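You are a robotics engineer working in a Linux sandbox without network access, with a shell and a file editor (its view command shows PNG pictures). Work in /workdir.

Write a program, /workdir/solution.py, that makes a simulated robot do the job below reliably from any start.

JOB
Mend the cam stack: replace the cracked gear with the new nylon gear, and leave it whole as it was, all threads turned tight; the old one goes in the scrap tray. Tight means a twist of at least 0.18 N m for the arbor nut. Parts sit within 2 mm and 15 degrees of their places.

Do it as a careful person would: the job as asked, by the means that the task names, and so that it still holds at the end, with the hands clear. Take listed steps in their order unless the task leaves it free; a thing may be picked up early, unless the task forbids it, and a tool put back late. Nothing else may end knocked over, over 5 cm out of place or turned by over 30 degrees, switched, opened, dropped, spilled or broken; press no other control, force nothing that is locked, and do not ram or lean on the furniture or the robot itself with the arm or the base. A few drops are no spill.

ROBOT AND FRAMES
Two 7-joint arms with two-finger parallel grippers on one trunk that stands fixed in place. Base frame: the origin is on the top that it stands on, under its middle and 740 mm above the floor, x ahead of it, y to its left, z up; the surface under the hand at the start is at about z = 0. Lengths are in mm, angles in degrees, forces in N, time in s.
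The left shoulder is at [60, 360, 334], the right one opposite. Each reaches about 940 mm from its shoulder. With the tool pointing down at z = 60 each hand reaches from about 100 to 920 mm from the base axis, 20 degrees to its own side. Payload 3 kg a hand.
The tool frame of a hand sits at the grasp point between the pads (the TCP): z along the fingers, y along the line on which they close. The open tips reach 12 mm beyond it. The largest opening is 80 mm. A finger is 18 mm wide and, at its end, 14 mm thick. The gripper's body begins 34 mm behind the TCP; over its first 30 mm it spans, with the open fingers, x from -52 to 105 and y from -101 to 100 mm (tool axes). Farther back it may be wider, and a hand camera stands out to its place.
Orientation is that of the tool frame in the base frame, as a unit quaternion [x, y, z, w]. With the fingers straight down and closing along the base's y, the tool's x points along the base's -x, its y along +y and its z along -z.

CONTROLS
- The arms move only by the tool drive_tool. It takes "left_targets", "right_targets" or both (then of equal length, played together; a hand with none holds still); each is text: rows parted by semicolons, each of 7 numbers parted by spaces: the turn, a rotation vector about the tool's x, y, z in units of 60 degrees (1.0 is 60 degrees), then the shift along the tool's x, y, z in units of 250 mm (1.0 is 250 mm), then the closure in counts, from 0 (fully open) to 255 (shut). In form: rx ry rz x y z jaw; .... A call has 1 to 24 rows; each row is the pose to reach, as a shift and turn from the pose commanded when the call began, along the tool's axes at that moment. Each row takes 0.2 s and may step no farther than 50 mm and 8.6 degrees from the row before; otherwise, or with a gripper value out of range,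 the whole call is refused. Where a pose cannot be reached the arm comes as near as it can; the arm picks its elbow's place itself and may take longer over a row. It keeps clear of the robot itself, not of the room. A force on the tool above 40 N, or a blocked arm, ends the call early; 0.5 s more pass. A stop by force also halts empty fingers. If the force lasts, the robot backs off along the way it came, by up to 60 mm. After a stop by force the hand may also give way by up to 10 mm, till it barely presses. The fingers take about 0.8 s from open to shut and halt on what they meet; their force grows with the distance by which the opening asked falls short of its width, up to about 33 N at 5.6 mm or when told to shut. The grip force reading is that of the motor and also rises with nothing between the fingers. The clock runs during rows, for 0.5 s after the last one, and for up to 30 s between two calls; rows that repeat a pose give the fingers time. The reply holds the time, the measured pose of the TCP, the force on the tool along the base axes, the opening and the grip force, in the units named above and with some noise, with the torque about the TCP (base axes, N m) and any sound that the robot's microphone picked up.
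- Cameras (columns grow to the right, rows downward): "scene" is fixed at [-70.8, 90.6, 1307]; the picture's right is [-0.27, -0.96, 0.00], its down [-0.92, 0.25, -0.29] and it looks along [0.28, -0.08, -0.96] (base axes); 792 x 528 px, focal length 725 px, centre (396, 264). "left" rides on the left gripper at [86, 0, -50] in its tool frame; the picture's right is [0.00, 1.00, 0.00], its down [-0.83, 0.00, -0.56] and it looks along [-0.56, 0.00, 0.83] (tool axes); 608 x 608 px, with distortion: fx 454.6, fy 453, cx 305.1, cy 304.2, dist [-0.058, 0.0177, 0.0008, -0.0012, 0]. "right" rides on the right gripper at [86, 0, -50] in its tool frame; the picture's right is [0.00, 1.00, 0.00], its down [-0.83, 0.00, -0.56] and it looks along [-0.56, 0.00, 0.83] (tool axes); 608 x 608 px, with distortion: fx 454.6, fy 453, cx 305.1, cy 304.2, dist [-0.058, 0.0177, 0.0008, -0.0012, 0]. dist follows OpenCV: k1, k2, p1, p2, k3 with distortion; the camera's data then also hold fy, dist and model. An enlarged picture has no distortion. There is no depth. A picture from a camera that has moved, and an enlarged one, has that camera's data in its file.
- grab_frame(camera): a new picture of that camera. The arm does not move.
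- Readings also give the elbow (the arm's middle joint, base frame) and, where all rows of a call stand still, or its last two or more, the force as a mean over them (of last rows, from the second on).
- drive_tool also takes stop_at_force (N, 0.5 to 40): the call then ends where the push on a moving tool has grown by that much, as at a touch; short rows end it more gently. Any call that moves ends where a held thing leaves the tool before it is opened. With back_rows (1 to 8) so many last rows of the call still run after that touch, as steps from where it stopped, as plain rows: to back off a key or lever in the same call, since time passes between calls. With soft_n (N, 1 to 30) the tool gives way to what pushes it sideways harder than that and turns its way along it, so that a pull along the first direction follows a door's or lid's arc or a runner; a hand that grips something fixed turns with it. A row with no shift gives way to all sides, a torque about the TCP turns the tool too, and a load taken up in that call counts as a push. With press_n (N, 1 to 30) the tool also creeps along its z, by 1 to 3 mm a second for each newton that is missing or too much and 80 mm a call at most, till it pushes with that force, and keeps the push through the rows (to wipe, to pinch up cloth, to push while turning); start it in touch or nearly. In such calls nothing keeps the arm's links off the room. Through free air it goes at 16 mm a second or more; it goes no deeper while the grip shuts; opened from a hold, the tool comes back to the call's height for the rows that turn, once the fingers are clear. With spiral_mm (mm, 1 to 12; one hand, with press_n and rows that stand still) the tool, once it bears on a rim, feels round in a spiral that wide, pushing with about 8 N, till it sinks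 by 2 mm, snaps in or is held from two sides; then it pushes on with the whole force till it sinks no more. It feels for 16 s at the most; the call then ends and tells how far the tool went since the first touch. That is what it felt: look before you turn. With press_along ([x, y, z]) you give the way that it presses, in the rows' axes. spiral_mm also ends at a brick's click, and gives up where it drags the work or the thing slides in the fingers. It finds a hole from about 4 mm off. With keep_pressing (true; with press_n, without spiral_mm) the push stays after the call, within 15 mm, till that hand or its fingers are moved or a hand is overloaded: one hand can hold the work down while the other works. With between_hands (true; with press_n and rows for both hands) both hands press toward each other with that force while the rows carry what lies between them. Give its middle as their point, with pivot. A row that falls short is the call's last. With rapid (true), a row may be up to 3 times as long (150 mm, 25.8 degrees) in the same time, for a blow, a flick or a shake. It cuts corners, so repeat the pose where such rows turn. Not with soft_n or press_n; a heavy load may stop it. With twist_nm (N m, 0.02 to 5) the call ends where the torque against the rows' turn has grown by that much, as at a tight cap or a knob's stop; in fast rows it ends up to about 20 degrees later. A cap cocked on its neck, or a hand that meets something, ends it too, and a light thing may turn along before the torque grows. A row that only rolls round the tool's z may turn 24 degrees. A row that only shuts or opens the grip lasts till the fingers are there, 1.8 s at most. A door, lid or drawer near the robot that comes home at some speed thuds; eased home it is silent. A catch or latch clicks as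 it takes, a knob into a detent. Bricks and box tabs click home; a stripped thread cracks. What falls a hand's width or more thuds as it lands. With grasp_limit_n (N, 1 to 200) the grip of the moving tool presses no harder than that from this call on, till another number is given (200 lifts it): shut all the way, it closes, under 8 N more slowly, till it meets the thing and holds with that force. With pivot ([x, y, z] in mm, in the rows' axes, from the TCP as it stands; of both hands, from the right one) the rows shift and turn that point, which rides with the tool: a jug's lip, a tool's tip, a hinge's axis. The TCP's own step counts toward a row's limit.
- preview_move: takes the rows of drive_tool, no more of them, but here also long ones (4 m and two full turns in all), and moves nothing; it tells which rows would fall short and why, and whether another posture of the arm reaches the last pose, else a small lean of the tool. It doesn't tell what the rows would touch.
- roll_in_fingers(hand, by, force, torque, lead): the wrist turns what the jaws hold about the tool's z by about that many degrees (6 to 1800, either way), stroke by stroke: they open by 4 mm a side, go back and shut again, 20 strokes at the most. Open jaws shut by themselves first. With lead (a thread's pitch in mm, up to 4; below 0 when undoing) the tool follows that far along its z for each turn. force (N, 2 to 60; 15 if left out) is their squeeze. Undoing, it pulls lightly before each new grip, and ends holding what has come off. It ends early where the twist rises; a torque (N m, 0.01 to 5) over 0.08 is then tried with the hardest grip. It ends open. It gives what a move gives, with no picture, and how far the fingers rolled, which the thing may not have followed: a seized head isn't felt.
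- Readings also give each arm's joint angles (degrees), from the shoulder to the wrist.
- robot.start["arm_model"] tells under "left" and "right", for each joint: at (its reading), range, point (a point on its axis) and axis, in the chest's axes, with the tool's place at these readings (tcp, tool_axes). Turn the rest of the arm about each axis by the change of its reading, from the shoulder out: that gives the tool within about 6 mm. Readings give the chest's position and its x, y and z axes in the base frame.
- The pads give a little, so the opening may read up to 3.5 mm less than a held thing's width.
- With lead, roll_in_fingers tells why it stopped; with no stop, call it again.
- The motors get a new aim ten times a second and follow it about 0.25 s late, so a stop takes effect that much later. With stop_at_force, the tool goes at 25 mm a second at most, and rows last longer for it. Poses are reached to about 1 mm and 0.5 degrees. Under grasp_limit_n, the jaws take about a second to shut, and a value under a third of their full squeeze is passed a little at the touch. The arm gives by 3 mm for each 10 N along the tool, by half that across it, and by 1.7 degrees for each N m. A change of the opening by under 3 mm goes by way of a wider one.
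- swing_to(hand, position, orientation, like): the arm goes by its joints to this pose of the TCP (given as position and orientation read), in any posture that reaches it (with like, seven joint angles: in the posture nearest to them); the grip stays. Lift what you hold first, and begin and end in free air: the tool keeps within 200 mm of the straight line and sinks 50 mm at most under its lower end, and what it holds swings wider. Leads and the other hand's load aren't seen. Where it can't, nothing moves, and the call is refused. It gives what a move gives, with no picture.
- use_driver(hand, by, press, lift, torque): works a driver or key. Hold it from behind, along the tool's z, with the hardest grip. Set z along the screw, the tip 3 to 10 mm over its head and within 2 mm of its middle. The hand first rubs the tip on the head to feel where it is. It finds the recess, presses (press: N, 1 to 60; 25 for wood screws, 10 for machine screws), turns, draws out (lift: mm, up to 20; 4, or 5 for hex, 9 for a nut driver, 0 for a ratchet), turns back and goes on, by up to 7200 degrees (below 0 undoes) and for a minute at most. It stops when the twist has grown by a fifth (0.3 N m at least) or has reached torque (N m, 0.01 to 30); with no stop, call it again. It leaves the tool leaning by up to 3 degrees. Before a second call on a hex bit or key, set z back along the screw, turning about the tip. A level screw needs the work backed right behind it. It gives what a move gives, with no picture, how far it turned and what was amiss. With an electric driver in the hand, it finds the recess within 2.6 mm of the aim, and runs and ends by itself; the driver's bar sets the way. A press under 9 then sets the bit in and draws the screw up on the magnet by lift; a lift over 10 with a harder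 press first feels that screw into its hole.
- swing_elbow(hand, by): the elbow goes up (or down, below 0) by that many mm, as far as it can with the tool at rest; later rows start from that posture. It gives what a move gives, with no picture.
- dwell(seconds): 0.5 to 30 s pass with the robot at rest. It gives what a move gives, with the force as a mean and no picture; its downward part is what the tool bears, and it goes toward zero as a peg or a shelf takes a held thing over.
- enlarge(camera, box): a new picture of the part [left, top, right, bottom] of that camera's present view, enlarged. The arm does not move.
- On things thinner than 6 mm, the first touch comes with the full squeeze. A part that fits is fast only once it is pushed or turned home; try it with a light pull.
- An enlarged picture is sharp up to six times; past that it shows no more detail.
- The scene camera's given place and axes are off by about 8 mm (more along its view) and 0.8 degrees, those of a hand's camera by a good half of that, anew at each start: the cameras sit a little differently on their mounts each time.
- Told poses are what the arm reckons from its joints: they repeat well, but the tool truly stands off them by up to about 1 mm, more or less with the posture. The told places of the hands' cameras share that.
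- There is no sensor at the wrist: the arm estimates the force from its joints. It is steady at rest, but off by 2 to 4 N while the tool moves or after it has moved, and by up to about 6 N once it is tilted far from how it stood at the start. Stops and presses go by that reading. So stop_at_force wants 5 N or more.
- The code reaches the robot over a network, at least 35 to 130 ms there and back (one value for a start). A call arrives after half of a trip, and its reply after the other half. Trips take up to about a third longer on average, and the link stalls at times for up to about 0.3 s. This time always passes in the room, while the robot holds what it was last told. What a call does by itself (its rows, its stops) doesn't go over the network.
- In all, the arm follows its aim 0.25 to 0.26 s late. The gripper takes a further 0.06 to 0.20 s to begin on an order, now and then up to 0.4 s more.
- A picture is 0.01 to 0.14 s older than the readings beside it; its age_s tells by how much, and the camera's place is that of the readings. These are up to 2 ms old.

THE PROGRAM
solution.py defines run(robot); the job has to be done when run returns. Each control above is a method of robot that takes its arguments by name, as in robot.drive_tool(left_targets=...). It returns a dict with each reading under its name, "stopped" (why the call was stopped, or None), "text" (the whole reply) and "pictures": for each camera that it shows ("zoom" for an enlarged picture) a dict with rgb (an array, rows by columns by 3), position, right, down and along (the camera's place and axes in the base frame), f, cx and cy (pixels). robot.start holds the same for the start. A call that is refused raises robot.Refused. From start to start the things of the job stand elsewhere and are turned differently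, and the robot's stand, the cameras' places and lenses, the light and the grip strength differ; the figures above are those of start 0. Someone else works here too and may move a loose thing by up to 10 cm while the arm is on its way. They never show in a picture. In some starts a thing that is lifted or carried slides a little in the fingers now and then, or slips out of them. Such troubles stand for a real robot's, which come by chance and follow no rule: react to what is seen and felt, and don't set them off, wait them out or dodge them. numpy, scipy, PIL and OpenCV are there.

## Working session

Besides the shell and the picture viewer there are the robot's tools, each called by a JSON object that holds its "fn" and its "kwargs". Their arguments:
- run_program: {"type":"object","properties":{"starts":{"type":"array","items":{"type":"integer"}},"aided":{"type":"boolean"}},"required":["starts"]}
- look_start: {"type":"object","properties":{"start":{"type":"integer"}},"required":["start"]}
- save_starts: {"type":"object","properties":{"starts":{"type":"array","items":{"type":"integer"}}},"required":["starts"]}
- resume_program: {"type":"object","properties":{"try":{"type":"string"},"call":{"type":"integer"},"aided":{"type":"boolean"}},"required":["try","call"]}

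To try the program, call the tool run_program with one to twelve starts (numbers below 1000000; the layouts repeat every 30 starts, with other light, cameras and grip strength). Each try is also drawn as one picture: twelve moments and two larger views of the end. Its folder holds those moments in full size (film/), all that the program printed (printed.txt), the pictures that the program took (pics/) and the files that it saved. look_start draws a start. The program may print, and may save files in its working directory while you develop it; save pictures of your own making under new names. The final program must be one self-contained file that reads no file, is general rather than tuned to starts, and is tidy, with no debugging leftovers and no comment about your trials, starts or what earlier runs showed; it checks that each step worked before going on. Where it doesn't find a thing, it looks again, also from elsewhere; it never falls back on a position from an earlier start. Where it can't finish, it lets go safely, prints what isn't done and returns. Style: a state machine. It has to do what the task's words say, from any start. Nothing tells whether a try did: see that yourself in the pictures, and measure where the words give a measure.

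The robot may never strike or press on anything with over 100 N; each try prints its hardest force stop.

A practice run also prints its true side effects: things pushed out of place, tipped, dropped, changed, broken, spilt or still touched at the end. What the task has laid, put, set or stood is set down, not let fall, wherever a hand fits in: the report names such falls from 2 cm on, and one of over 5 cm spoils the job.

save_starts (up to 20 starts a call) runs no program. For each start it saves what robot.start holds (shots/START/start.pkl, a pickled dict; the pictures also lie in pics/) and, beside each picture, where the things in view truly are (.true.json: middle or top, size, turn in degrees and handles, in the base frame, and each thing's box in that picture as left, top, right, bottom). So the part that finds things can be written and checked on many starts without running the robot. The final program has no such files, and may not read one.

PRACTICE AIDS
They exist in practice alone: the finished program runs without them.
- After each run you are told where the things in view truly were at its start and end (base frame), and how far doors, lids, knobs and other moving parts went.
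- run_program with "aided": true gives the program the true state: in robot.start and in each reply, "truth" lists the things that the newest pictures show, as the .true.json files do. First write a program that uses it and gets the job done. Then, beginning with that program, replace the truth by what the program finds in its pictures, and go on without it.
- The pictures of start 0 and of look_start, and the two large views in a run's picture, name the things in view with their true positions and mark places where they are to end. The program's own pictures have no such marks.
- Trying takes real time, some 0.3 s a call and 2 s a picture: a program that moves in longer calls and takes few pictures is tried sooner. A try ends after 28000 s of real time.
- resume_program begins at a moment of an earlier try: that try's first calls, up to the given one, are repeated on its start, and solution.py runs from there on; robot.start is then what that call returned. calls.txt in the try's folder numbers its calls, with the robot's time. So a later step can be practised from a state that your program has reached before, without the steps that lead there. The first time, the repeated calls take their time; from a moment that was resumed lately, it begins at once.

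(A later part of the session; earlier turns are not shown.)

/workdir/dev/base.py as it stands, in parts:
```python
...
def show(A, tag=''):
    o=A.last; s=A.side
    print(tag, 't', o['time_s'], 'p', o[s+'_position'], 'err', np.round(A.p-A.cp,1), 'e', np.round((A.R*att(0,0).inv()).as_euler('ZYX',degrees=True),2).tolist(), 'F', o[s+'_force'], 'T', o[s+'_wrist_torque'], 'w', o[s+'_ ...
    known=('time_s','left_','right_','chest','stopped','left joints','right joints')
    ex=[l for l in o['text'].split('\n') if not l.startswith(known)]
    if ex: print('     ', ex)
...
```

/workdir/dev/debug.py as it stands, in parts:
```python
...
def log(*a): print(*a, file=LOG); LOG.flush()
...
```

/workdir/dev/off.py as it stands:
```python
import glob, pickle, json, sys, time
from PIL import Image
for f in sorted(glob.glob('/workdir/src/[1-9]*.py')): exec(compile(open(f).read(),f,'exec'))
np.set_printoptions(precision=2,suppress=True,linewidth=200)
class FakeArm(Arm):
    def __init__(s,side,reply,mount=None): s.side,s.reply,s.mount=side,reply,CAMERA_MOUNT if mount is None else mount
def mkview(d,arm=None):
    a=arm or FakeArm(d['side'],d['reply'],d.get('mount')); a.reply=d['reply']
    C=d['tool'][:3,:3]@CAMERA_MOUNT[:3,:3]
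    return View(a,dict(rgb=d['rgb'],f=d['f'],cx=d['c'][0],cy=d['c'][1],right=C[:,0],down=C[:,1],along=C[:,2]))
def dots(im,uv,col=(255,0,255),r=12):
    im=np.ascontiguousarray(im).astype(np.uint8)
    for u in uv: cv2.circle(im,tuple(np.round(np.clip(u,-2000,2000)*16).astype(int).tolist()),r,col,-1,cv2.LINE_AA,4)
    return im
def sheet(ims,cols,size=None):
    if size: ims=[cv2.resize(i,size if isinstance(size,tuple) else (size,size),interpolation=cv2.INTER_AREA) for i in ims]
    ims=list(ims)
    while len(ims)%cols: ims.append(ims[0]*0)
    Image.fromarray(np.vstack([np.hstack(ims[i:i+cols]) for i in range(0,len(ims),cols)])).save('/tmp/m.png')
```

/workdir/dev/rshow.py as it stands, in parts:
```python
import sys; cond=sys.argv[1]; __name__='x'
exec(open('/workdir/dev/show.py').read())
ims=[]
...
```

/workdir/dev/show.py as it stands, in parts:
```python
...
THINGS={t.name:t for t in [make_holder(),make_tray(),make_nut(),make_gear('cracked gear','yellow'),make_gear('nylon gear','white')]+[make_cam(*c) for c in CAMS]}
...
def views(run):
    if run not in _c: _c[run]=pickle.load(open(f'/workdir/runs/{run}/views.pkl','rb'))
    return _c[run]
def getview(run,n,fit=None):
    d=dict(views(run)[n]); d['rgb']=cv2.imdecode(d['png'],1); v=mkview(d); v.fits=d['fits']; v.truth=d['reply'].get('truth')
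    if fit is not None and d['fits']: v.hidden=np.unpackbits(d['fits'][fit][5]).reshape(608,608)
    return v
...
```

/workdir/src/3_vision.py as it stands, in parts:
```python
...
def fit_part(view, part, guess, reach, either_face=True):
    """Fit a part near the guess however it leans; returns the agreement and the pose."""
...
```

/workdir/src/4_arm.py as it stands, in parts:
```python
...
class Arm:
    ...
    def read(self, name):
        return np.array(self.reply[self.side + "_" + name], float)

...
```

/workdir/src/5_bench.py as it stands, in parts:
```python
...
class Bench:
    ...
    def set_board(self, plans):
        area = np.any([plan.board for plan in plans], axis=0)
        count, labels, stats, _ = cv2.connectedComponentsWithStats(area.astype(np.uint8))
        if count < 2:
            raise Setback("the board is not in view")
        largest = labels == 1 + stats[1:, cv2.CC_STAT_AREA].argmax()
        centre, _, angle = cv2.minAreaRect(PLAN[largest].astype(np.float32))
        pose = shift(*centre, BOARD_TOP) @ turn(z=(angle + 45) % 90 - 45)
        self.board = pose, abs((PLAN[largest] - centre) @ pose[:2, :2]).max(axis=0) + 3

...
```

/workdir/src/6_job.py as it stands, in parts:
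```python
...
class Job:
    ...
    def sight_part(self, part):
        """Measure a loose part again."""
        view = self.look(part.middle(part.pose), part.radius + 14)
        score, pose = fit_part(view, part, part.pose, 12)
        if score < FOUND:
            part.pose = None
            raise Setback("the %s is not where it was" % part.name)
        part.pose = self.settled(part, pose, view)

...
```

```bash
cd /workdir && grep -E "fit_part blue cam 0\.[5-9]" runs/023_start35/log.txt | tail -4; grep -E "on_arbor cracked" runs/023_start42/log.txt | tail -1; cat > /tmp/t.py <<'E'
import sys; sys.argv=['x']; __name__='m'
exec(open('/workdir/dev/show.py').read())
import collections
good=collections.defaultdict(list)
for f in glob.glob('/workdir/runs/0[12][3569]_*/log.txt'):
    st=''
    for l in open(f):
        w=l.split()
        if l.startswith('=='): st=w[1]
        if 'fit_part' in l and float(w[4])>0.45: good[(w[3],st in('search','start'))].append(float(w[4]))
for k,v in sorted(good.items()): print(k,len(v),np.sort(v)[:14])
rng=np.random.default_rng(0); out=[]
for run in ['023_start38','023_start43','019_start2']:
    for n,d in enumerate(views(run)):
        for name,th,a,k,r,h in d['fits'][:1]:
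            if name=='fit_part' and r[0]>0.6 and r[1][2,3]<25 and 'nut' not in th and rng.random()<0.45:
                v=getview(run,n,0); out.append((th,round(r[0],2),{o[:5]:round(fit_part(v,THINGS[o],a[0],14)[0],2) for o in THINGS if 'cam' in o or 'nylon' in o or 'nut' in o if o!=th}))
for o in out: print(str(o).replace('np.float64','').replace('np.float32',''))
E
python3 /tmp/t.py; python3 dev/show.py 3 480 023_35:56 023_42:$(grep -E "on_arbor cracked" runs/023_start42/log.txt | tail -1 | awk '{print substr($1,2)}') 023_34:38
```

```text
  v123 fit_part blue cam 0.61 (391.3 -32.6 11.0 y-7.4 t0.7) 1.2s
  v124 fit_part blue cam 0.58 (388.8 -33.9 48.9 y-5.8 t2.0) 0.6s
  v125 fit_part blue cam 0.60 (417.5 231.0 12.0 y-31.3 t1.7) 1.2s
  v126 fit_part blue cam 0.59 (419.6 232.7 12.5 y-32.7 t11.4) 1.2s
  v27 on_arbor cracked gear 0.56 rise 58.63 (-1.1 0.9 80.6 y-3.7 t0.1)
('cam', False) 640 [0.48 0.54 0.55 0.55 0.56 0.58 0.59 0.59 0.6  0.61 0.73 0.79 0.8  0.8 ]
('cam', True) 18 [0.47 0.48 0.5  0.5  0.56 0.56 0.58 0.79 0.8  0.91 0.93 0.94 0.95 0.97]
('gear', False) 394 [0.5  0.51 0.51 0.51 0.51 0.51 0.52 0.54 0.54 0.54 0.55 0.56 0.57 0.57]
('gear', True) 47 [0.72 0.75 0.76 0.77 0.78 0.81 0.82 0.84 0.84 0.84 0.85 0.85 0.85 0.85]
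('nut', False) 173 [0.48 0.55 0.59 0.59 0.59 0.59 0.59 0.6  0.6  0.62 0.62 0.62 0.63 0.64]
('nut', True) 9 [0.51 0.53 0.55 0.64 0.68 0.92 0.92 0.97 0.98]
('black cam', (0.89), {'arbor': (0.23), 'nylon': (0.28), 'red c': (0.53), 'blue ': (0.59), 'green': (0.52)})
('green cam', (0.97), {'arbor': (0.29), 'nylon': (0.31), 'red c': (0.6), 'blue ': (0.58), 'black': (0.61)})
('blue cam', (0.98), {'arbor': (0.23), 'nylon': (0.3), 'red c': (0.58), 'green': (0.53), 'black': (0.56)})
('red cam', (0.98), {'arbor': (0.19), 'nylon': (0.32), 'blue ': (0.61), 'green': (0.61), 'black': (0.57)})
('green cam', (0.97), {'arbor': (0.28), 'nylon': (0.3), 'red c': (0.59), 'blue ': (0.56), 'black': (0.6)})
('green cam', (0.95), {'arbor': (0.24), 'nylon': (0.29), 'red c': (0.6), 'blue ': (0.63), 'black': (0.63)})
('black cam', (0.88), {'arbor': (0.25), 'nylon': (0.28), 'red c': (0.54), 'blue ': (0.59), 'green': (0.54)})
('cracked gear', (0.79), {'arbor': (0.68), 'nylon': (0.79), 'red c': (0.31), 'blue ': (0.25), 'green': (0.29), 'black': (0.25)})
('nylon gear', (0.87), {'arbor': (0.62), 'red c': (0.23), 'blue ': (0.23), 'green': (0.25), 'black': (0.23)})
('black cam', (0.92), {'arbor': (0.21), 'nylon': (0.27), 'red c': (0.53), 'blue ': (0.55), 'green': (0.55)})
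('nylon gear', (0.82), {'arbor': (0.38), 'red c': (0.3), 'blue ': (0.28), 'green': (0.31), 'black': (0.26)})
('black cam', (0.92), {'arbor': (0.22), 'nylon': (0.27), 'red c': (0.53), 'blue ': (0.56), 'green': (0.55)})
('nylon gear', (0.87), {'arbor': (0.65), 'red c': (0.26), 'blue ': (0.28), 'green': (0.27), 'black': (0.25)})
('blue cam', (0.97), {'arbor': (0.21), 'nylon': (0.3), 'red c': (0.57), 'green': (0.56), 'black': (0.54)})
('nylon gear', (0.9), {'arbor': (0.71), 'red c': (0.24), 'blue ': (0.25), 'green': (0.25), 'black': (0.21)})
('red cam', (0.98), {'arbor': (0.27), 'nylon': (0.29), 'blue ': (0.61), 'green': (0.61), 'black': (0.55)})
('green cam', (0.97), {'arbor': (0.25), 'nylon': (0.3), 'red c': (0.59), 'blue ': (0.59), 'black': (0.62)})
('black cam', (0.93), {'arbor': (0.29), 'nylon': (0.28), 'red c': (0.52), 'blue ': (0.57), 'green': (0.56)})
```

View /tmp/m.png

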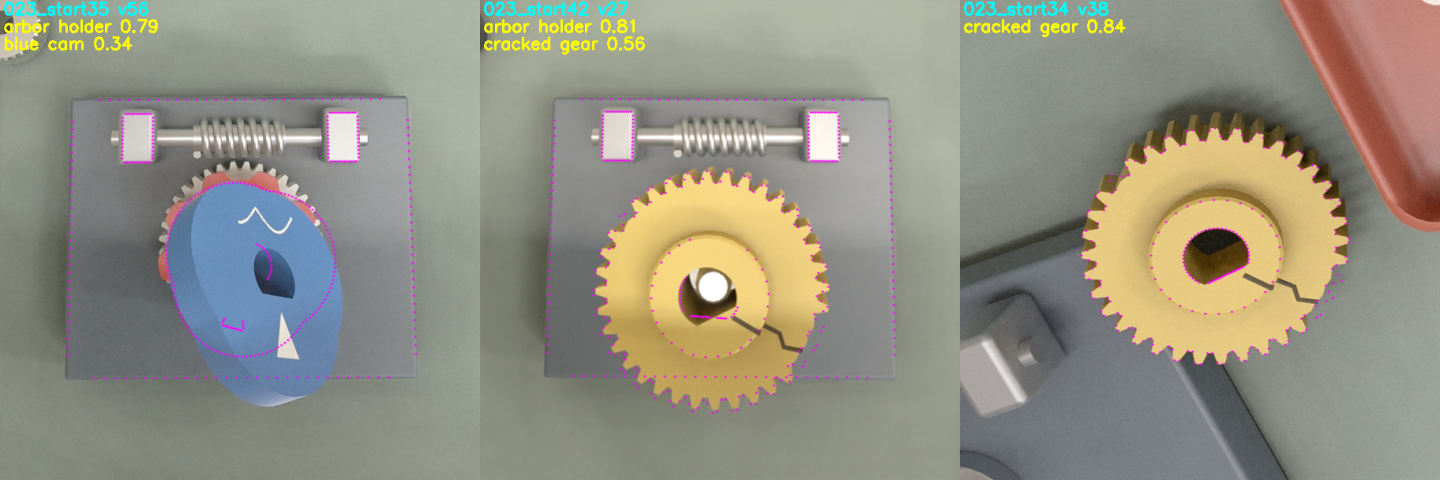

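```bash
cd /workdir; wc -l src/*; cat dev/build.sh; cat src/1_geometry.py src/2_models.py
```

```text
  110 src/1_geometry.py
  153 src/2_models.py
  333 src/3_vision.py
  221 src/4_arm.py
  224 src/5_bench.py
  649 src/6_job.py
 1690 total
#!/bin/bash
cd /workdir; cat src/[1-9]*.py > solution.py
[ "$1" != final ] && cat dev/debug.py >> solution.py
[ -n "$2" ] && cat $2 >> solution.py
python3 -m py_compile solution.py && wc -l solution.py
"""Mend the cam stack: swap the cracked gear for the nylon one and scrap the old one.

The nut and the cams come off one by one and are parked on the board, the cracked gear
goes into the scrap tray, and the stack is rebuilt in its old order on the new gear.
Everything is located by fitting edge models to pictures of the hand cameras.

Poses are 4 x 4 matrices. Lengths are in mm, angles in degrees.
"""
import enum
import itertools
import math

import cv2
import numpy as np
from numpy.lib.stride_tricks import sliding_window_view
from numpy.linalg import inv, norm
from scipy.spatial.transform import Rotation


class Setback(Exception):
    """A step did not work; the job goes on after a new look."""


class Stuck(Exception):
    """The job cannot be finished."""


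# ------------------------------------------------------------------------------ geometry

def shift(x=0.0, y=0.0, z=0.0):
    pose = np.eye(4)
    pose[:3, 3] = x, y, z
    return pose


def turn(x=0.0, y=0.0, z=0.0):
    pose = np.eye(4)
    pose[:3, :3] = cv2.Rodrigues(np.radians([x, y, z], dtype=float))[0]
    return pose


def rotvec(pose):
    return Rotation.from_matrix(pose[:3, :3]).as_rotvec(degrees=True)


def carry(pose, points):
    return np.asarray(points) @ pose[:3, :3].T + pose[:3, 3]


def place(pose):
    return pose[:3, 3]


def nudge(pose, step):
    """The pose shifted by step[:3] and turned about its own origin by step[3:6]."""
    moved = turn(*step[3:6]) @ pose
    moved[:3, 3] = place(pose) + step[:3]
    return moved


def step_to(start, goal):
    """The step that nudges start onto goal."""
    return np.r_[place(goal) - place(start), rotvec(goal @ inv(start))]


def apart(one, other):
    """Level distance between two poses."""
    return norm(one[:2, 3] - other[:2, 3])


def wrap(angle):
    return (angle + 180) % 360 - 180


def yaw(pose):
    return math.degrees(math.atan2(pose[1, 0], pose[0, 0]))


def tilt(pose):
    return math.degrees(math.acos(np.clip(pose[2, 2], -1, 1)))


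def levelled(pose):
    return shift(*place(pose)) @ turn(z=yaw(pose))


def attitude(heading, slant):
    """Tool pointing down and, by slant, along the heading, with its camera ahead and on top."""
    return turn(z=heading) @ turn(y=-slant) @ turn(x=180)


def heading_of(tool):
    return math.degrees(math.atan2(tool[0, 1], -tool[1, 1]))


def grid(xs, ys, zs):
    return np.array(list(itertools.product(xs, ys, zs)), float)


def corners(boxes):
    """Corner points of boxes that are given by their lowest and highest corner."""
    return np.vstack([grid(*np.transpose(box)) for box in boxes])


def gaps(pose, boxes, points):
    """Each point's distance from the nearest of the boxes that ride on the pose; below 0 inside."""
    local = carry(inv(pose), points).T
    return np.maximum(boxes[:, 0, :, None] - local, local - boxes[:, 1, :, None]).max(axis=1).min(axis=0)


# -------------------------------------------------------------------------------- shapes
# An edge model is an array of point pairs: a point on an edge and its close neighbour.
# A thing's origin is under its middle; the flat of a bore or of the arbor faces -x.

def straight(start, end, count):
    start, end = np.array(start, float), np.array(end, float)
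    points = start + np.linspace(0.08, 0.92, count)[:, None] * (end - start)
    return np.stack([points, points + 0.05 * (end - start) / norm(end - start)], axis=1)


def contour(radius, z, count, span=math.pi):
    """Edge round the z axis; the radius is a number or a function of the angle in radians."""
    angle = np.linspace(-span, span, count, endpoint=False)[:, None] + [0, 0.002]
    r = radius(angle) if callable(radius) else radius
    return np.stack([r * np.cos(angle), r * np.sin(angle), np.full_like(angle, z)], axis=2)


def polygon(points, z, count):
    return np.vstack([straight((*a, z), (*b, z), count)
                      for a, b in zip(points, points[1:] + points[:1])])


def rectangle(x0, x1, y0, y1, z, count):
    return polygon([(x0, y0), (x1, y0), (x1, y1), (x0, y1)], z, count)


def bore(z):
    return np.vstack([contour(6.33, z, 36, span=2.25), straight((-4.34, -4.5, z), (-4.34, 4.5, z), 24)])


def teeth(angle):
    from_crest = abs((np.degrees(angle) - 0.5) % 10 - 5)
    return 23.48 + 2.57 * np.clip(0.5 + (2.5 - from_crest) / 2.17, 0, 1)


class Thing:
    """Something on the bench: its edges, points on its surface and, once found, its pose."""

    def __init__(self, name, colour, radius, height, edges, surface):
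        self.name, self.colour = name, colour
        self.radius, self.height = radius, height
        self.edges, self.surface = edges, surface
        self.pose = None

    def middle(self, pose):
        return carry(pose, [0, 0, self.height / 2])


class Part(Thing):
    """A round part of the stack.

    width is what the jaws read when they hold it. Its rim repeats every period degrees;
    each face is given as the edges of that rim and the edges that do not repeat.
    """

    def __init__(self, name, colour, radius, height, width, period, top, underside):
        surface = np.vstack([contour(r, z, 24)[:, 0] for r in (radius, radius / 2) for z in (0, height)])
        super().__init__(name, colour, radius, height, np.vstack(top), surface)
        self.width, self.period = width, period
        self.top, self.underside = top, underside
        self.box = np.array([[(-radius, -radius, 0), (radius, radius, height)]], float)
        self.overturn = shift(z=height) @ turn(x=180)

    def lying(self, pose):
        """The frame under the middle of whichever face is down."""
        return pose if tilt(pose) < 90 else pose @ self.overturn


def make_cam(colour, count, lobes):
    def outline(angle):
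        return 21.13 + 3 * lobes(count * angle)
    pointer = polygon([(-8, 0), (-17, 3.25), (-17, -3.25)], 11, 14)
    return Part(colour + " cam", colour, 24, 11, 45.9, 360 / count,
                (contour(outline, 11, 131), np.vstack([bore(11), pointer])),
                (np.vstack([contour(outline, 3, 131), contour(18, 0, 30)]), bore(0)))


def make_gear(name, colour):
    return Part(name, colour, 26, 18, 51.2, 10,
                (np.vstack([contour(teeth, 12, 151), contour(12.45, 18, 30)]), bore(18)),
                (contour(teeth, 0, 151), bore(0)))


def make_nut():
    faces = [(contour(13.2, z, 80), contour(4.73, z, 40)) for z in (15, 0)]
    return Part("arbor nut", "steel", 14, 15, 27.4, 0, *faces)


def make_holder():
    edges = [rectangle(-47.05, 47.05, -59.1, 59.1, 15.9, 30),
             rectangle(26, 41.5, 28.1, 37.8, 35.9, 12), rectangle(26, 41.5, -37.8, -28.1, 35.9, 12)]
    surface = [grid(np.linspace(-48, 48, 13), np.linspace(-60, 60, 16), [16]),
               grid([26, 34, 42], np.linspace(-42, 42, 12), [26, 37]),
               grid([-6, 6], [-6, 6], np.linspace(24, STUD_TOP, 10))]
    return Thing("arbor holder", "slate", 77, 32, np.vstack(edges), np.vstack(surface))


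def make_tray():
    rim = rectangle(-50, 50, -55, 55, 18, 24)
    return Thing("scrap tray", "red", 75, 18, rim, np.vstack([rim[:, 0], grid([-47, 47], [-52, 52], [18])]))


CAMS = [
    ("red", 9, lambda a: 0.5 - 0.5 * np.tanh(2.5 * np.cos(a)) / math.tanh(2.5)),
    ("blue", 3, lambda a: abs(np.sin(a / 2))),
    ("green", 4, lambda a: np.maximum(0, np.cos(a)) ** 3),
    ("black", 6, lambda a: 0.5 + 0.5 * np.cos(a)),
]
BOARD_TOP = 11.0
TRAY_FLOOR = 4.0
COLLAR_TOP = 22.0
SHOULDER = 81.3
STUD_TOP = 96.0
PITCH = 1.25
TIGHT = 0.18

CAMERA_MOUNT = shift(86, 0, -50) @ turn(y=-34.2) @ turn(z=90)
FULLY_OPEN = 80.0
TIP_GAP = 1.6
FOREARM = np.array([[(-62, -70, -390), (62, 145, 62)]], float)


def pad_edges(opening):
    """Outline of the two dark finger pads as the hand camera sees it, in the tool frame."""
    pad = np.vstack([straight(start, end, count) for start, end, count in [
        ((8.8, 9.37, -5.9), (8.7, 9.65, 8.3), 20), ((7.65, 9.65, 10.4), (7.4, 0, 10.5), 16),
        ((8.8, 8.04, -5.9), (-8.3, 8.04, -5.9), 12), ((-8.3, 8.04, -5.9), (-8.7, 0, -5.6), 12),
        ((-8.7, 0, -5.6), (-8.8, 0, 0.9), 8)]]) + [0, opening / 2, 0]
    return np.vstack([pad, pad * [1, -1, 1]])


def finger_boxes(opening):
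    inner = opening / 2
    return np.array([[(-9.3, min(ys), z0), (9.3, max(ys), z1)]
                     for z0, z1, thick in [(-6, 12, 15), (-18, -6, 21), (-36, -18, 27)]
                     for ys in [(inner, inner + thick), (-inner, -inner - thick)]])


def hand_boxes(opening):
    """Fingers, palm, cable, camera, camera stalk and wrist, in the tool frame."""
    body = [[(-30, -102, -100), (30, 102, -34)], [(-52, -60, -130), (-30, 60, -42)],
            [(70, -18, -82), (108, 18, -40)], [(30, -8, -110), (72, 8, -62)],
            [(-65, -75, -260), (75, 75, -105)]]
    return np.vstack([finger_boxes(opening), body])


def grip_pose(heading, slant):
    """Tool pose, in a part's frame, that takes its rim with the fingertips just above its foot."""
    lean = math.radians(slant)
    reach = TIP_GAP + 12 * math.cos(lean) + 9 * math.sin(lean)
    return turn(z=heading) @ shift(-1.2 * math.sin(lean), 0, reach) @ attitude(0, slant)
```

```bash
cd /workdir; cat src/3_vision.py
```

```text
# -------------------------------------------------------------------------------- seeing

class View:
    """An undistorted picture of a hand camera, with the tool's pose at that moment."""

    def __init__(self, arm, picture):
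        self.arm, self.tool = arm, arm.pose
        self.opening = float(arm.read("width"))
        self.rgb = np.asarray(picture["rgb"], np.float32)
        self.tone = np.sqrt(self.rgb + 8) * 16
        self.focal = picture["f"]
        self.centre = np.array([picture["cx"], picture["cy"]])
        self.size = self.rgb.shape[0]
        self.hidden = np.zeros(self.rgb.shape[:2], np.uint8)
        self.fields = {}
        axes = np.transpose([picture["right"], picture["down"], picture["along"]])
        self.tool[:3, :3] = Rotation.from_matrix(axes).as_matrix() @ CAMERA_MOUNT[:3, :3].T

    @property
    def camera(self):
        return self.tool @ self.arm.mount

    def pixels(self, seen):
        """Where points that are given in the camera's frame show."""
        return seen[..., :2] / np.maximum(seen[..., 2:], 1) * self.focal + self.centre

    def project(self, points):
        return self.pixels(carry(inv(self.camera), points))

    def looks_onto(self, pose):
        """Whether the camera sees the pose's x-y plane from above, and not edge-on."""
        eye = place(inv(pose) @ self.camera)
        return eye[2] > 0.3 * norm(eye)

    def hide(self, points):
        """Leave the outline of a convex body out of all fits."""
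        hull = cv2.convexHull(np.clip(self.project(points), -9000, 9000).astype(np.int32))
        cv2.fillConvexPoly(self.hidden, hull, 1)
        self.fields = {}

    def hide_fingers(self):
        for box in finger_boxes(self.opening):
            self.hide(carry(self.tool, corners([box + [[-1], [1]]])))

    def shows(self, pixels, border=3):
        inside = np.all((pixels > border) & (pixels < self.size - 1 - border), axis=-1)
        column, row = np.moveaxis(np.clip(pixels, 0, self.size - 1).astype(int), -1, 0)
        return inside & (self.hidden[row, column] == 0)

    def trace(self, seen):
        """Pixels and unit normals of edges that are given in the camera's frame."""
        pixels = self.pixels(seen)
        along = pixels[:, 1] - pixels[:, 0]
        return pixels[:, 0], along[:, ::-1] * [1, -1] / (norm(along, axis=1, keepdims=True) + 1e-12)

    def field(self, cell):
        """Edge directions as doubled angles, on a grid of about that many pixels a cell."""
        size = int(np.clip(round(self.size / cell / 8) * 8, 32, self.size))
        if size not in self.fields:
            small = cv2.GaussianBlur(cv2.resize(self.tone, (size, size), interpolation=cv2.INTER_AREA), (0, 0), 0.7)
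            gx, gy = cv2.Scharr(small, -1, 1, 0) / 32, cv2.Scharr(small, -1, 0, 1) / 32
            power = (gx * gx + gy * gy).sum(axis=2)
            weight = 1 / (power + 6 * np.median(power) + 6)
            weight *= cv2.resize(self.hidden, (size, size), interpolation=cv2.INTER_NEAREST) == 0
            self.fields[size] = np.dstack([(gx * gx - gy * gy).sum(axis=2), 2 * (gx * gy).sum(axis=2)]) * weight[..., None]
        return self.fields[size], size / self.size

    def match(self, edges, poses, reach, grain):
        """Slide each pose across the line of sight to where its edges fit; best first."""
        camera = self.camera
        back = inv(camera)
        field, zoom = self.field(grain * self.focal / carry(back, place(poses[0]))[2])
        span = math.ceil(reach / grain)
        padded = np.pad(field, [(span, span), (span, span), (0, 0)])
        windows = sliding_window_view(padded, (2 * span + 1, 2 * span + 1), axis=(0, 1))
        found = []
        for pose in poses:
            seen = carry(back @ pose, edges)
            pixels, normals = self.trace(seen)
            cells = ((pixels + 0.5) * zoom).astype(int)
            inside = np.all((cells >= 0) & (cells < len(field)), axis=1)
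            scores = np.tensordot(doubled(normals[inside]), windows[cells[inside, 1], cells[inside, 0]], 2)
            row, column = np.unravel_index(scores.argmax(), scores.shape)
            across = np.array([column - span, row - span, 0]) / zoom / self.focal * seen[:, 0, 2].mean()
            found.append((scores.max(), shift(*camera[:3, :3] @ across) @ pose))
        return [pose for _, pose in sorted(found, key=lambda entry: -entry[0])]

    def edges_near(self, seen, reach):
        """For each model edge the nearest strong edge of the picture, its normal and a weight."""
        pixels, normals = self.trace(seen)
        scale = self.focal / seen[:, 0, 2].mean()
        span = max(reach * scale, 1.5)
        steps = np.arange(-span - 1, span + 1.01, 0.5)
        line = (pixels[:, None] + steps[:, None] * normals[:, None]).astype(np.float32)
        smooth = cv2.GaussianBlur(self.tone, (0, 0), 1.1)
        profile = cv2.remap(smooth, line[..., 0], line[..., 1], cv2.INTER_LINEAR, borderMode=cv2.BORDER_REPLICATE)
        slope, steps = norm(profile[:, 2:] - profile[:, :-2], axis=2), steps[2:-2]
        before, here, after = slope[:, :-2], slope[:, 1:-1], slope[:, 2:]
        merit = np.sqrt(here) * (here >= before) * (here >= after) * np.exp(-0.7 * (steps / span) ** 2)
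        best = np.arange(len(merit)), merit.argmax(axis=1)
        peak = 0.25 * (before[best] - after[best]) / (before[best] - 2 * here[best] + after[best] - 1e-6)
        found = pixels + (steps[best[1]] + np.clip(peak, -0.5, 0.5))[:, None] * normals
        weight = np.clip(here[best] / 5 - 0.2, 0, 1) * (merit[best] > 0) * self.shows(pixels)
        return found, normals / scale, weight

    def agreement(self, edges, pose, grain):
        """How well the edges that should show do show, from 0 to 1."""
        seen = carry(inv(self.camera) @ pose, edges)
        pixels, normals = self.trace(seen)
        shown = self.shows(pixels)
        field, zoom = self.field(grain * self.focal / max(seen[:, 0, 2].mean(), 20))
        column, row = ((pixels[shown] + 0.5) * zoom).astype(int).T
        return (field[row, column] * doubled(normals[shown])).sum() / max(shown.sum(), 0.4 * len(shown))


def doubled(normals):
    x, y = normals.T
    return np.c_[x * x - y * y, 2 * x * y].astype(np.float32)


def adjust(sights, leeway, reaches):
    """Robust fit of parameters; sights(parameters) lists views with edges in their camera's frame."""
    values = np.zeros(len(leeway))
    stiffness = np.diag((0.5 / np.array(leeway, float)) ** 2)
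    for reach in reaches:
        targets = [view.edges_near(seen, reach) for view, seen in sights(values)]

        def misfit(trial):
            return np.concatenate([((view.pixels(seen[:, 0]) - found) * normals).sum(axis=1)
                                   for (view, seen), (found, normals, _) in zip(sights(trial), targets)])

        error = misfit(values)
        slopes = np.array([(misfit(values + 0.01 * unit) - error) / 0.01 for unit in np.eye(len(values))])
        trust = np.concatenate([weight for _, _, weight in targets])
        for _ in range(4):
            weighted = slopes * trust / (1 + (4 * error / reach) ** 2)
            change = -np.linalg.solve(weighted @ slopes.T + stiffness, weighted @ error + stiffness @ values)
            values, error = values + change, error + change @ slopes
    return values


LEVEL = (9, 9, 0.3, 0.02, 0.02, 9)
STEADY = (9, 9, 9, 0.4, 0.4, 0.4)
FREE = (9, 9, 9, 15, 15, 15)
FOUND = 0.5
SURE = 0.62


def fit_pose(view, edges, pose, leeway, reaches=(1.6, 1.2, 0.8, 0.5, 0.4)):
    """Refine a pose; returns how well it agrees with the view, and the pose."""
    back = inv(view.camera)
    fitted = nudge(pose, adjust(lambda step: [(view, carry(back @ nudge(pose, step), edges))], leeway, reaches))
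    return view.agreement(edges, fitted, 0.62 * reaches[-1]), fitted


def best_of(fits):
    return max(fits, key=lambda fit: fit[0])


def fit_level(view, thing, guess, reach, spin):
    """Fit a thing that stands level within reach and spin of the guess."""
    guesses = [guess @ turn(z=angle) for angle in np.arange(-spin, spin + 1, 2.0)]
    rough = view.match(thing.edges, guesses, reach, 1.6 if reach > 20 else 1.0)[0]
    return fit_pose(view, thing.edges, shift(z=place(guess)[2] - place(rough)[2]) @ rough, LEVEL,
                    (5, 3, 2, 1.4, 1, 1))


def fit_face(view, part, face, guess, reach):
    """Fit one face of a part that lies about as the guess does, but spun by any angle."""
    edges, key = np.vstack(face), face[1]
    if not part.period:
        # A plain ring hardly shows its tilt, so it keeps close to that of the guess.
        return fit_pose(view, edges, view.match(edges, [guess], reach, 0.25)[0], STEADY, (0.5, 0.3, 0.4))
    spun = [guess @ turn(z=spin) for spin in np.arange(0, part.period, 2.5)]
    pose = fit_pose(view, edges, view.match(edges, spun, reach, 0.6)[0], FREE)[1]
    pose = view.match(key, [pose @ turn(z=spin) for spin in np.arange(0, 360, part.period)], 1, 0.3)[0]
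    keyed = fit_pose(view, key, pose, (1, 1, 0.1, 0.1, 0.1, 60), (1, 0.7, 0.5))[1]
    return fit_pose(view, edges, pose @ turn(z=part.period * round(yaw(inv(pose) @ keyed) / part.period)), FREE)


def leanings(view, part, guess, reach):
    """A few distinct ways in which a plain ring of the part's size may lie near the guess."""
    rim, key = part.top
    ring = np.vstack([contour(np.median(norm(rim[:, 0, :2], axis=1)), rim[0, 0, 2], 60),
                      contour(norm(key[0, 0, :2]) - 0.4, key[0, 0, 2], 20)])
    centred = guess @ shift(z=part.height / 2)
    sight = place(centred) - place(view.camera)
    guesses = [shift(*sight * depth) @ centred @ turn(x, y) @ shift(z=-part.height / 2)
               for x, y, depth in grid(range(-48, 49, 6), range(-48, 49, 6), (-0.1, -0.05, 0, 0.05))
               if math.hypot(x, y) < 50]
    picked = []
    guesses = [pose for pose in guesses if view.looks_onto(pose @ shift(z=part.height))]
    for pose in view.match(ring, guesses or [guess], reach, 1.3)[:120]:
        if all(tilt(inv(other) @ pose) > 11 for other in picked):
            picked.append(pose)
    return picked[:5]


def fit_part(view, part, guess, reach, either_face=True):
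    """Fit a part near the guess however it leans; returns the agreement and the pose."""
    faces = [(part.top, np.eye(4), 0), (part.underside, part.overturn, 0.06)]
    if not (either_face and part.period):
        faces = [faces[tilt(guess) > 90]]

    def fits(guesses, within, leaning_doubt):
        for lying, (face, flip, doubt) in itertools.product(guesses, faces):
            score, pose = fit_face(view, part, face, lying @ flip, within)
            score *= view.looks_onto(part.lying(pose) @ shift(z=part.height))
            leaning = min(tilt(part.lying(pose)), 20) / 20
            yield score - doubt * (len(faces) > 1) - leaning * leaning_doubt, pose

    guess = part.lying(guess)
    sight = place(guess) - place(view.camera)
    doubt = 0 if part.period else 0.15
    plain = best_of(fits([shift(*sight * depth) @ guess for depth in (-0.025, 0, 0.025)], reach, doubt))
    if plain[0] > SURE + 0.15:
        return plain
    return best_of([plain, *fits([levelled(guess)], reach, doubt), *fits(leanings(view, part, guess, reach), 3, doubt)])


def calibrate_on_pads(view):
    """Correct the camera's mount by where the finger pads show in a whole view."""
    arm, edges = view.arm, pad_edges(view.opening)
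    guesses = [shift(*view.camera[:3, 2] * depth) @ view.tool for depth in np.arange(-16, 16, 0.7)]
    rough = view.match(edges, guesses, 16, 0.5)[0]
    score, seen_at = fit_pose(view, edges, rough, (5, 5, 5, 0.2, 0.2, 0.2), (1, 0.7, 0.5, 0.4))
    if score < 0.55:
        raise Setback("the %s camera does not show the finger pads" % arm.side)
    arm.mount = inv(seen_at) @ view.camera
    arm.pad_view = view


def calibrate_on_thing(arm, views, edges, pose):
    """Refine the mount and a level thing's pose together from views of it; returns the pose."""
    mount, pads = arm.mount, pad_edges(arm.pad_view.opening)

    def sights(values):
        back = inv(nudge(mount, values[:6]))
        strays = values[12:].reshape(-1, 3)
        return [(arm.pad_view, carry(back, pads))] + [
            (view, carry(back @ inv(view.tool) @ shift(*stray) @ nudge(pose, values[6:12]), edges))
            for view, stray in zip(views, strays)]

    leeway = [2, 2, 2, 0.4, 0.4, 0.4, 9, 9, 0.1, 0.02, 0.02, 3] + [0.15] * (3 * len(views))
    values = adjust(sights, leeway, (3, 2, 1.2, 0.8, 0.6, 0.5))
    arm.mount = nudge(mount, values[:6])
    return nudge(pose, values[6:12])


CELL = 2.0
PLAN = np.stack(np.meshgrid(np.arange(0, 680, CELL), np.arange(-600, 620, CELL), indexing="ij"), axis=2)
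# Colours as log ratios against the board's: red over green, blue over green, and brightness.
COLOURS = {"red": (0.85, 0.0, None), "blue": (-0.14, 0.47, None), "green": (-0.31, -0.27, None),
           "yellow": (0.37, -0.69, None), "white": (0.18, 0.12, 0.75), "black": (0.15, 0.15, -0.5),
           "slate": (0.09, 0.26, -0.2), "steel": (0.18, 0.12, None)}


def disc(inner, outer):
    """Averaging kernel for the plan, over a ring of these radii."""
    span = np.arange(-math.ceil(outer / CELL), math.ceil(outer / CELL) + 1) * CELL
    radius = np.hypot(*np.meshgrid(span, span))
    ring = (radius >= inner) & (radius <= outer)
    return ring.astype(np.float32) / ring.sum()


def peaks(merit, size, least):
    """Places of the plan where the merit is the highest within about that size, best first."""
    best = (merit >= cv2.dilate(merit, np.ones((int(size),) * 2, np.uint8))) & (merit > least)
    return PLAN[best][np.argsort(-merit[best])].tolist()


class Plan:
    """A whole view laid onto the level of the board, with colours relative to the board's."""

    def __init__(self, view):
        self.view = view
        colours, self.seen = self.lay(BOARD_TOP)
        smooth = cv2.GaussianBlur(colours, (0, 0), 1.2)
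        green = 1.5 * smooth[..., 1] - smooth[..., 0] - 0.5 * smooth[..., 2]
        patches = self.seen & (green > np.percentile(green[self.seen], 93) - 0.11)
        patches = cv2.morphologyEx(patches.astype(np.uint8), cv2.MORPH_OPEN, np.ones((7, 7), np.uint8))
        count, labels, stats, _ = cv2.connectedComponentsWithStats(patches)
        self.board = np.isin(labels, [k for k in range(1, count) if stats[k, cv2.CC_STAT_AREA] > 1500])
        self.reference = np.median(colours[self.board if self.board.any() else self.seen], axis=0)

    def lay(self, level):
        pixels = self.view.project(np.dstack([PLAN, np.full(PLAN.shape[:2], level)])).astype(np.float32)
        logs = np.log(cv2.GaussianBlur(self.view.rgb, (0, 0), 0.9) + 4)
        colours = cv2.remap(logs, pixels[..., 0], pixels[..., 1], cv2.INTER_LINEAR, borderMode=cv2.BORDER_REPLICATE)
        return colours, self.view.shows(pixels)

    def likeness(self, colour, level):
        colours, seen = self.lay(level)
        colours -= self.reference
        *hue, light = COLOURS[colour]
        chroma = colours[..., [0, 2]] - colours[..., [1]]
        along, across = chroma @ hue / norm(hue), abs(chroma @ [hue[1], -hue[0]]) / norm(hue)
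        like = np.clip((along - 0.8 * across) / norm(hue) * 1.5, 0, 1)
        if norm(hue) < 0.3:
            like *= np.clip((0.6 - along) / 0.2, 0, 1)
        if light:
            like *= np.clip(colours.mean(axis=2) / light, 0, 1.2) ** 2
        return (like * seen).astype(np.float32), seen

    def by_colour(self, thing, allowed):
        """Places where a patch of the thing's colour and size stands out, best first."""
        like, seen = self.likeness(thing.colour, BOARD_TOP + 11)
        size = min(thing.radius, 54)

        def mean_over(inner, outer):
            kernel = disc(inner, outer)
            return cv2.filter2D(like, -1, kernel) / np.maximum(cv2.filter2D(np.float32(seen), -1, kernel), 0.4)

        merit = mean_over(0.3 * size, 0.8 * size) - mean_over(1.2 * size, 1.2 * size + 9)
        return peaks(merit * (allowed & (cv2.filter2D(np.float32(seen), -1, disc(0, size)) > 0.92)), size, 0.08)

    def by_shape(self, part, allowed):
        """Places where edges run round as a part's rim and its bore do, best first."""
        colours, seen = self.lay(BOARD_TOP + 12)
        gx, gy = np.gradient(colours, axis=(0, 1))
        power = (gx * gx + gy * gy).sum(axis=2)
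        weight = seen / (power + 8 * np.median(power[seen]))
        field = [np.float32(weight * term.sum(axis=2)) for term in (gx * gx - gy * gy, 2 * gx * gy)]

        def roundness(inner, outer):
            kernel = disc(inner, outer)
            angle = 2 * np.arctan2(*(np.indices(kernel.shape) - len(kernel) // 2)[::-1])
            return sum(cv2.filter2D(term, -1, kernel * wave(angle)) for term, wave in zip(field, (np.cos, np.sin)))

        merit = np.minimum(roundness(0.9 * part.radius - 1, part.radius + 1), roundness(3, 7))
        return peaks(merit * allowed, part.radius, 0.2)
```

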